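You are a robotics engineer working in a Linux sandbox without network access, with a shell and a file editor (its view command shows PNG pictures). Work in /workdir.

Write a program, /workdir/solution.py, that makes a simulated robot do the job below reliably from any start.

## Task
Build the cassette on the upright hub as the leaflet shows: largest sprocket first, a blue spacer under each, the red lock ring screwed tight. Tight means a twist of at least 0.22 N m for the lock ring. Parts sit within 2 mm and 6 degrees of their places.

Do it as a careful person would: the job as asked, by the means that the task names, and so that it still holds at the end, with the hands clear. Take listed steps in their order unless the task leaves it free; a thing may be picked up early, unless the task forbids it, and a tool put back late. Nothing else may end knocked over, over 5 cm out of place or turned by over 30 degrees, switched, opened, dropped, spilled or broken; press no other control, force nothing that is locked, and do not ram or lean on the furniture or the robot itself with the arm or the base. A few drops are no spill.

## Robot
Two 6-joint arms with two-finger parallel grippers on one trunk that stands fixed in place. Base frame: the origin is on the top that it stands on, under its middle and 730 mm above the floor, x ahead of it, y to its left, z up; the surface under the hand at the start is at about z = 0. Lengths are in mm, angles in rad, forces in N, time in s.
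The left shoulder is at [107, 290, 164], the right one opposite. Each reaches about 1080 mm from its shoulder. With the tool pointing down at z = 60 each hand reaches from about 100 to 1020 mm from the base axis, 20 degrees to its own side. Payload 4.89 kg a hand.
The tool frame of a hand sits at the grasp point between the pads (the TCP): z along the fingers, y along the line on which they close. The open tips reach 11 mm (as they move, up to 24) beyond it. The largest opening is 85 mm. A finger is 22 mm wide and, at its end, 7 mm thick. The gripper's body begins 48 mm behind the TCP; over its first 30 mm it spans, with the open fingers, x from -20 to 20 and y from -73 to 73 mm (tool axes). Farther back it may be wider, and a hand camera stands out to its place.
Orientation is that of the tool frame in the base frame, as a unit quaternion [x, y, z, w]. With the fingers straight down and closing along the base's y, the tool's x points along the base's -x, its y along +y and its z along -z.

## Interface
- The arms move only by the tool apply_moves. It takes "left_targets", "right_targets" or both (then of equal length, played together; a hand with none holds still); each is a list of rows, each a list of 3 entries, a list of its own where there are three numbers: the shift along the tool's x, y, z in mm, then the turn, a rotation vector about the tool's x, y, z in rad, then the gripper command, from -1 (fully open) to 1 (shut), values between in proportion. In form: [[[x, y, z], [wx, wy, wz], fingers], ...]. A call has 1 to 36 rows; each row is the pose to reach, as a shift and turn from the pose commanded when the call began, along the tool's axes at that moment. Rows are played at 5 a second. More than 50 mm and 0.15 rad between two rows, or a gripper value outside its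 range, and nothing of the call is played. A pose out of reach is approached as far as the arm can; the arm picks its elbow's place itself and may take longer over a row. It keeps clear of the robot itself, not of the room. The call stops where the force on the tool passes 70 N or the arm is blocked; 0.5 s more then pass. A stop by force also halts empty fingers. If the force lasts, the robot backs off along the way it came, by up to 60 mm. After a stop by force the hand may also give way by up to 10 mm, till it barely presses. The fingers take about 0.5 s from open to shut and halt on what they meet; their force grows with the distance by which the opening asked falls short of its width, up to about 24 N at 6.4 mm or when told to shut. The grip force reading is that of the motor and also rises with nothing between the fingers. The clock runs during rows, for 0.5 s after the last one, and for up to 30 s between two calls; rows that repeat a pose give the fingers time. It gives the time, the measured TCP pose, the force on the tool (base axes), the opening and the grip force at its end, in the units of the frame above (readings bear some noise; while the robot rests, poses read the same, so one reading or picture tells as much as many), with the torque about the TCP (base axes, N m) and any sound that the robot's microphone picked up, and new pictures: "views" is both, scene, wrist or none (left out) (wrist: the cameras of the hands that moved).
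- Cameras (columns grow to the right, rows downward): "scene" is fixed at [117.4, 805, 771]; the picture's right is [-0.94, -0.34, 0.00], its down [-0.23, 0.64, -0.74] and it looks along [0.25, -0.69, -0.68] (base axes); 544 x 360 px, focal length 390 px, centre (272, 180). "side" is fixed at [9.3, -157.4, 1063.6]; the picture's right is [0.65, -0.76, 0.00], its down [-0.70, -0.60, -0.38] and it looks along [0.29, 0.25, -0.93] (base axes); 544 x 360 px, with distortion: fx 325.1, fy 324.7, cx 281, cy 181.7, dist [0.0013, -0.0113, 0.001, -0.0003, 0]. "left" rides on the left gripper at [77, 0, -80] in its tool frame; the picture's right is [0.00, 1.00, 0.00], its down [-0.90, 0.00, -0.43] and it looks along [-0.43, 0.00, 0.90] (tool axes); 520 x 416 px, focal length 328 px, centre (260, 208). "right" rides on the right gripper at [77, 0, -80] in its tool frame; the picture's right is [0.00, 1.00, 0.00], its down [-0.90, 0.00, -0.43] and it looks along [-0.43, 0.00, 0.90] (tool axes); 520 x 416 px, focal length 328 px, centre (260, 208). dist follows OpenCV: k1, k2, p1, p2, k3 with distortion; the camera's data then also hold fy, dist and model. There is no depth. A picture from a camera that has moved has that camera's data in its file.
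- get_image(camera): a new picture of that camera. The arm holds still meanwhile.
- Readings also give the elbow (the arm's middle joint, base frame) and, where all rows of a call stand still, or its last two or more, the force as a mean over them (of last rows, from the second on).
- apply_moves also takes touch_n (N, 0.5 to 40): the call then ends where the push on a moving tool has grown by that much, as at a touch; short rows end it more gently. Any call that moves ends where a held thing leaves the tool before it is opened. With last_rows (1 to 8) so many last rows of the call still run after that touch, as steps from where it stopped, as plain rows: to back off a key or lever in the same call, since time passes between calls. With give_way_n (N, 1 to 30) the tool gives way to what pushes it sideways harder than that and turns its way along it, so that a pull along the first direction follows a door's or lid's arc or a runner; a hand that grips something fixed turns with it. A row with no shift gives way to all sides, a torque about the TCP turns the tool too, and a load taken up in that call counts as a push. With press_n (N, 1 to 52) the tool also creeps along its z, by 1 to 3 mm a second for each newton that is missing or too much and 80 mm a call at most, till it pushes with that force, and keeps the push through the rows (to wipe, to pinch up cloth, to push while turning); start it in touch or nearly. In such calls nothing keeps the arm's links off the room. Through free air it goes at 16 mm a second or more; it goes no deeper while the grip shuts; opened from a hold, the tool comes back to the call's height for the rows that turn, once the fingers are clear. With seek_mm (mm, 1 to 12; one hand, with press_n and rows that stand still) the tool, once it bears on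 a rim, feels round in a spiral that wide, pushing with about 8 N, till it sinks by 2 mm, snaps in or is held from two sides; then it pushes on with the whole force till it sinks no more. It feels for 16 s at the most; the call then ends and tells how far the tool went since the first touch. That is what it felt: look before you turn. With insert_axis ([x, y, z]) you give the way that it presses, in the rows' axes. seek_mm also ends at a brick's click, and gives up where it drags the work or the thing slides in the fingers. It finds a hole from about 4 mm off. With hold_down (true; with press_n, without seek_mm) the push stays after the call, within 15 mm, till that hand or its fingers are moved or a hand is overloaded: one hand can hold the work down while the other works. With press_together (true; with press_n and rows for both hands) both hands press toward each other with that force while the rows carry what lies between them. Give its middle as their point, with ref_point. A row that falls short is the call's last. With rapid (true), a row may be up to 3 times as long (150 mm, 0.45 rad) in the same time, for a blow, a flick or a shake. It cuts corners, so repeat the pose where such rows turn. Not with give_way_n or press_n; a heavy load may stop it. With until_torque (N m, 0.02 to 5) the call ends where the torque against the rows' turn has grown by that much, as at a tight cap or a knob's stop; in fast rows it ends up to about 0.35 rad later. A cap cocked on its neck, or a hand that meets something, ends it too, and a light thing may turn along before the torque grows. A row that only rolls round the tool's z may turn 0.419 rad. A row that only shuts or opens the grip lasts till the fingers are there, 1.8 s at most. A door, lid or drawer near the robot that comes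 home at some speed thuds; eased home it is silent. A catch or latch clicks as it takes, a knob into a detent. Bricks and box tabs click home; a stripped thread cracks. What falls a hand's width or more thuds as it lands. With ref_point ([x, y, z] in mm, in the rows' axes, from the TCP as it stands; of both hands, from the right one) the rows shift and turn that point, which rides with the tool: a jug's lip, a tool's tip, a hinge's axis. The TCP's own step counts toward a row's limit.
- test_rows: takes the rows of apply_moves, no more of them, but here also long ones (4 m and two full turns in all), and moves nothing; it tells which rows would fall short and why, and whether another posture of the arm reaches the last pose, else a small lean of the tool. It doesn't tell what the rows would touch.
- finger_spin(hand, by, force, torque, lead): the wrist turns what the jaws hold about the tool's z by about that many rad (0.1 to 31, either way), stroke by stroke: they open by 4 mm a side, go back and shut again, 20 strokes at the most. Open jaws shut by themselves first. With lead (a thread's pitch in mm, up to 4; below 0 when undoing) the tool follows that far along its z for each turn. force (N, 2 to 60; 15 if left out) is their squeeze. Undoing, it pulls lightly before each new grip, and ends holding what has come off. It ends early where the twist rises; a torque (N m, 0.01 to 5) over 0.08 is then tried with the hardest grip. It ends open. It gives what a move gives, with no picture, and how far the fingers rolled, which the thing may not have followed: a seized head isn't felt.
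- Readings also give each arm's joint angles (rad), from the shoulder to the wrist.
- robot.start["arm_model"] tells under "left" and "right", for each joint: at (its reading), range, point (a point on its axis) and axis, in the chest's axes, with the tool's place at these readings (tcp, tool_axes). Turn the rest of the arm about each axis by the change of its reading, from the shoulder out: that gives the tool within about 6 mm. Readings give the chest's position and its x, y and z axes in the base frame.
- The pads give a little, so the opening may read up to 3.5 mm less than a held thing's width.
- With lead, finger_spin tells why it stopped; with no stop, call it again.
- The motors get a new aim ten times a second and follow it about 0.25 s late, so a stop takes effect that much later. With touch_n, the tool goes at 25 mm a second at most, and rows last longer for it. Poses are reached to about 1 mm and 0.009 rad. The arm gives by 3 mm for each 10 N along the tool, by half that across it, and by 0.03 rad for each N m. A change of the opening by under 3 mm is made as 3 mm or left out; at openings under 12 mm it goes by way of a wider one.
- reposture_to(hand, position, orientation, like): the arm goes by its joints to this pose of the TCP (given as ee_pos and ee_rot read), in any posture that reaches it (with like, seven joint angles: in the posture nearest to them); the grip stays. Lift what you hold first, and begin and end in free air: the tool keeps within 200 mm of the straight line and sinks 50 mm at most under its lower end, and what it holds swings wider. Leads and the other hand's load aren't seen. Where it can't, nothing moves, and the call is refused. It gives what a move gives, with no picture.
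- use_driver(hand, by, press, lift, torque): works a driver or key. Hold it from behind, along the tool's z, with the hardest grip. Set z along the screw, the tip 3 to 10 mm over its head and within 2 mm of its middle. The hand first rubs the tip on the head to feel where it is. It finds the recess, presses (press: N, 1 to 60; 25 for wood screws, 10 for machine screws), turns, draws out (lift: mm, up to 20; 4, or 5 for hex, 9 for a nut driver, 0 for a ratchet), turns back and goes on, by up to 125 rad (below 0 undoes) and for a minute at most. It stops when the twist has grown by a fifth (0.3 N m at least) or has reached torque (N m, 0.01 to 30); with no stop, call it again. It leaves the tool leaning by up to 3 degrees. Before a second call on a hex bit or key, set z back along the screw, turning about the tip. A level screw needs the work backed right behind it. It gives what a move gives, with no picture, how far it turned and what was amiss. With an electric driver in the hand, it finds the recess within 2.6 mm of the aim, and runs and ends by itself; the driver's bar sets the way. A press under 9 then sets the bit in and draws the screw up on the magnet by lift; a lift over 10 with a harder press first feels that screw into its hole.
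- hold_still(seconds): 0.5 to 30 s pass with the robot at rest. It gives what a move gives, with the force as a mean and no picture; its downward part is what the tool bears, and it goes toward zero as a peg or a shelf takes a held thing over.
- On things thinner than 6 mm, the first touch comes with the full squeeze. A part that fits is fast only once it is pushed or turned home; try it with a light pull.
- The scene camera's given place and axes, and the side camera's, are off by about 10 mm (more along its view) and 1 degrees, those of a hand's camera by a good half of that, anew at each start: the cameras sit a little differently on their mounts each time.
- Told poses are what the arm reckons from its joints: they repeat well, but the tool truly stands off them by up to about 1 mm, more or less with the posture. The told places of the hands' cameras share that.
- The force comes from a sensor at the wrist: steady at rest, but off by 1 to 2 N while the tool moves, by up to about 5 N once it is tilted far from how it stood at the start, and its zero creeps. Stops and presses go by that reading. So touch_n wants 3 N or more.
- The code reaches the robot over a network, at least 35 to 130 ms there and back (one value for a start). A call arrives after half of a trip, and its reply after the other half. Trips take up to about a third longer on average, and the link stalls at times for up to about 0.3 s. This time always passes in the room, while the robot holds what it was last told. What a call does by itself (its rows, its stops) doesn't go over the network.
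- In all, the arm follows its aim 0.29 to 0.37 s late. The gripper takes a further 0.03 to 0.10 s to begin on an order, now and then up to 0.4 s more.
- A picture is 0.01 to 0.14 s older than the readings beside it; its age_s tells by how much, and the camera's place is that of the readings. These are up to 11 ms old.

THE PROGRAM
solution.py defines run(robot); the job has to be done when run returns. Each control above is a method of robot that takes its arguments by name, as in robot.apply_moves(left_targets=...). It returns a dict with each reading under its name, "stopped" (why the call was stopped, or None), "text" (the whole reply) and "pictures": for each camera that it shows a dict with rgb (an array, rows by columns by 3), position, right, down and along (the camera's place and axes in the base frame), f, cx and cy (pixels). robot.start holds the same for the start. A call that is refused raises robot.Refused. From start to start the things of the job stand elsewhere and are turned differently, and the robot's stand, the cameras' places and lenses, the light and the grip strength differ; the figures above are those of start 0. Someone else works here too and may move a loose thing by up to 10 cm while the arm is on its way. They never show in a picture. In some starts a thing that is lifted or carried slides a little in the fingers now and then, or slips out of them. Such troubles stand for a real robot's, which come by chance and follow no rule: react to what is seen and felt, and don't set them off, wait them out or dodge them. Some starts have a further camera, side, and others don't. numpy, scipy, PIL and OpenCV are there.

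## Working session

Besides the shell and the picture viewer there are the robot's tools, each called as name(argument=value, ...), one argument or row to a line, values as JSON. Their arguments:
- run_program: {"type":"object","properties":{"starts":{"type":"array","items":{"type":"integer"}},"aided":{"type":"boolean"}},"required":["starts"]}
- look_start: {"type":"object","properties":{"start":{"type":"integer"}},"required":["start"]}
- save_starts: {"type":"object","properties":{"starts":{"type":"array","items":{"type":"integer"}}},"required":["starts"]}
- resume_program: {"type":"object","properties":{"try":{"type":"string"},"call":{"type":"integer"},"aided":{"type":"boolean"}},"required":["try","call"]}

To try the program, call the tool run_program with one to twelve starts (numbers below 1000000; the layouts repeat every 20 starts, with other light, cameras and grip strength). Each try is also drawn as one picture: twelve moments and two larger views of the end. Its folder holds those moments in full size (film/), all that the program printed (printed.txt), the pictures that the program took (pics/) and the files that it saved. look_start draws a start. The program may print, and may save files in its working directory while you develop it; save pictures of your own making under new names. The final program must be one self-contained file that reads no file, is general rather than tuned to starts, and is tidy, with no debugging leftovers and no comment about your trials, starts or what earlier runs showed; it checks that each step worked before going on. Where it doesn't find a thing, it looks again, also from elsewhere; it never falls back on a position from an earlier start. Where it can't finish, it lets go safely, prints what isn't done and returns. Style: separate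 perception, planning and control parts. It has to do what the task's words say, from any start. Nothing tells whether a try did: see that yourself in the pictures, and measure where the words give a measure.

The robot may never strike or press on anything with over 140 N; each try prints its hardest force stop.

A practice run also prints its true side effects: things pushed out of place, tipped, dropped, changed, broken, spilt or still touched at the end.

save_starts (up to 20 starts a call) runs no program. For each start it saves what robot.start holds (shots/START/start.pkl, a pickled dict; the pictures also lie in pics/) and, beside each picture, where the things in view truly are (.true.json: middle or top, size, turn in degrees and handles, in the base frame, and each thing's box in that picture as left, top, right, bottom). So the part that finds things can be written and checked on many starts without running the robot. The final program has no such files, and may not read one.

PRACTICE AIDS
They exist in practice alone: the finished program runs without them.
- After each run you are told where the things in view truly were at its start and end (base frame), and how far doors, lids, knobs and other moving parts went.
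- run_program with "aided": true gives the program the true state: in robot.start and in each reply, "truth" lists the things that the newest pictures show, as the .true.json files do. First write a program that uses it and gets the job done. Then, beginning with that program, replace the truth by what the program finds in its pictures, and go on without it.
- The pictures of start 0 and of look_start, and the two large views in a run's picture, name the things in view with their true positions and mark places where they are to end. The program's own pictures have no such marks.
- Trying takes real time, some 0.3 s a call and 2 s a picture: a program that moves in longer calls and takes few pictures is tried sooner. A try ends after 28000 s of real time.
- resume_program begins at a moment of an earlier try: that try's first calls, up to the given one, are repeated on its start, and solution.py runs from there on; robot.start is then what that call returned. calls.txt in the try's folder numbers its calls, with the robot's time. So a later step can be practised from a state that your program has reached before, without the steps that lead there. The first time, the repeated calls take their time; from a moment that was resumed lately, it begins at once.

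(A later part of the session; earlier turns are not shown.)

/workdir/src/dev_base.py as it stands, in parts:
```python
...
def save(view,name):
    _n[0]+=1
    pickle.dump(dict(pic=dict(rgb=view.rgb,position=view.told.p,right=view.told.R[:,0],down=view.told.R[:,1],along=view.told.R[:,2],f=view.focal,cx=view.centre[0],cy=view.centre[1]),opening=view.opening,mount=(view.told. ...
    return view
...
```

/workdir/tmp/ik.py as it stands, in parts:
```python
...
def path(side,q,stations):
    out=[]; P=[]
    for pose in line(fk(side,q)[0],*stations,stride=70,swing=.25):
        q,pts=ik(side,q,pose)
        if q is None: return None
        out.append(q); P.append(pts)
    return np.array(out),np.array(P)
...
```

```bash
cd /workdir && ls runs/058_start676705 runs/058_start676705/pics && head -c 600 solution.py; tail -5 runs/058_start676705/calls.txt
```

```text
runs/058_start676705:
calls.txt
film
film.png
pics
printed.txt
solution.py

runs/058_start676705/pics:
870_left.json
870_left.png
871_right.json
871_right.png
872_left.json
872_left.png
873_right.json
873_right.png
import numpy as np
from PIL import Image
def show(tag,r,s='left'):
    print(tag,{k:r[f'{s}_{k}'] for k in ('ee_pos','ee_rot','force','wrist_torque','grip_width')},r.get('stopped'))
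    for t in r.get('truth',[]) or []:
        if any(w in str(t) for w in ('eleven','lock')): print('   ',str(t)[:300])
def run(robot):
    show('start',robot.start); print(robot.start['text'][:400])
    r=robot.get_image(camera='left'); show('pic',{**robot.start,**r})
    r=robot.get_image(camera='right'); show('pic',{**robot.start,**r})
    r=robot.apply_moves(left_targets=[[[0,0,0],[0,0,0],1-2*50/85.3]]*2,views=817 1339.3 s apply_moves
818 1339.4 s get_image
819 1339.5 s get_image
820 1340.8 s apply_moves
821 1340.8 s get_image
```

```bash
cd /workdir && cp runs/057_start454501/solution.py solution.py && cmp solution.py old/solution_v4_final.py && echo "identical to the program of run 057" && python - <<'E'
import glob,os,numpy as np,cv2
from PIL import Image
ims=[]
for s in (454501,565604,676705,787807,898908,131310,242413,353519,464612,575706,686815,797902):
    f=max(glob.glob(f'runs/057_start{s}/pics/*.png'),key=lambda f:int(os.path.basename(f).split('_')[0]))
    im=np.array(Image.open(f).convert('RGB'))[130:350,150:370]
    im=cv2.resize((255*(im/255.)**.75).astype(np.uint8),(330,330),interpolation=cv2.INTER_CUBIC)
    cv2.putText(im,str(s),(4,18),0,.6,(255,255,0),2); ims.append(im)
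Image.fromarray(np.vstack([np.hstack(ims[i:i+4]) for i in range(0,12,4)])).save('tmp/end057.png')
E
```

```text
identical to the program of run 057
```

View /workdir/tmp/end057.png

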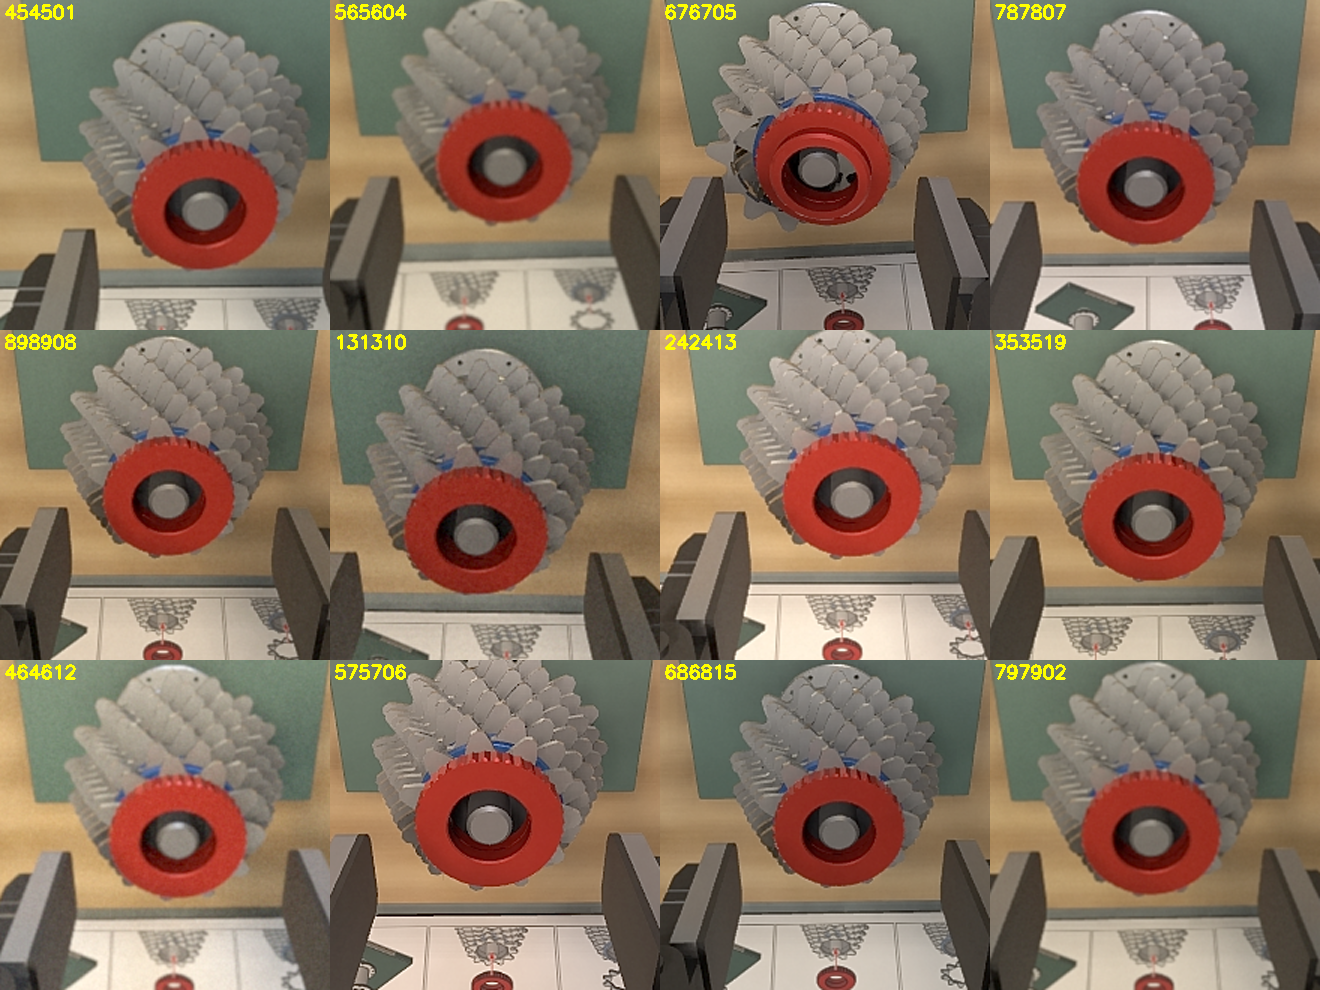

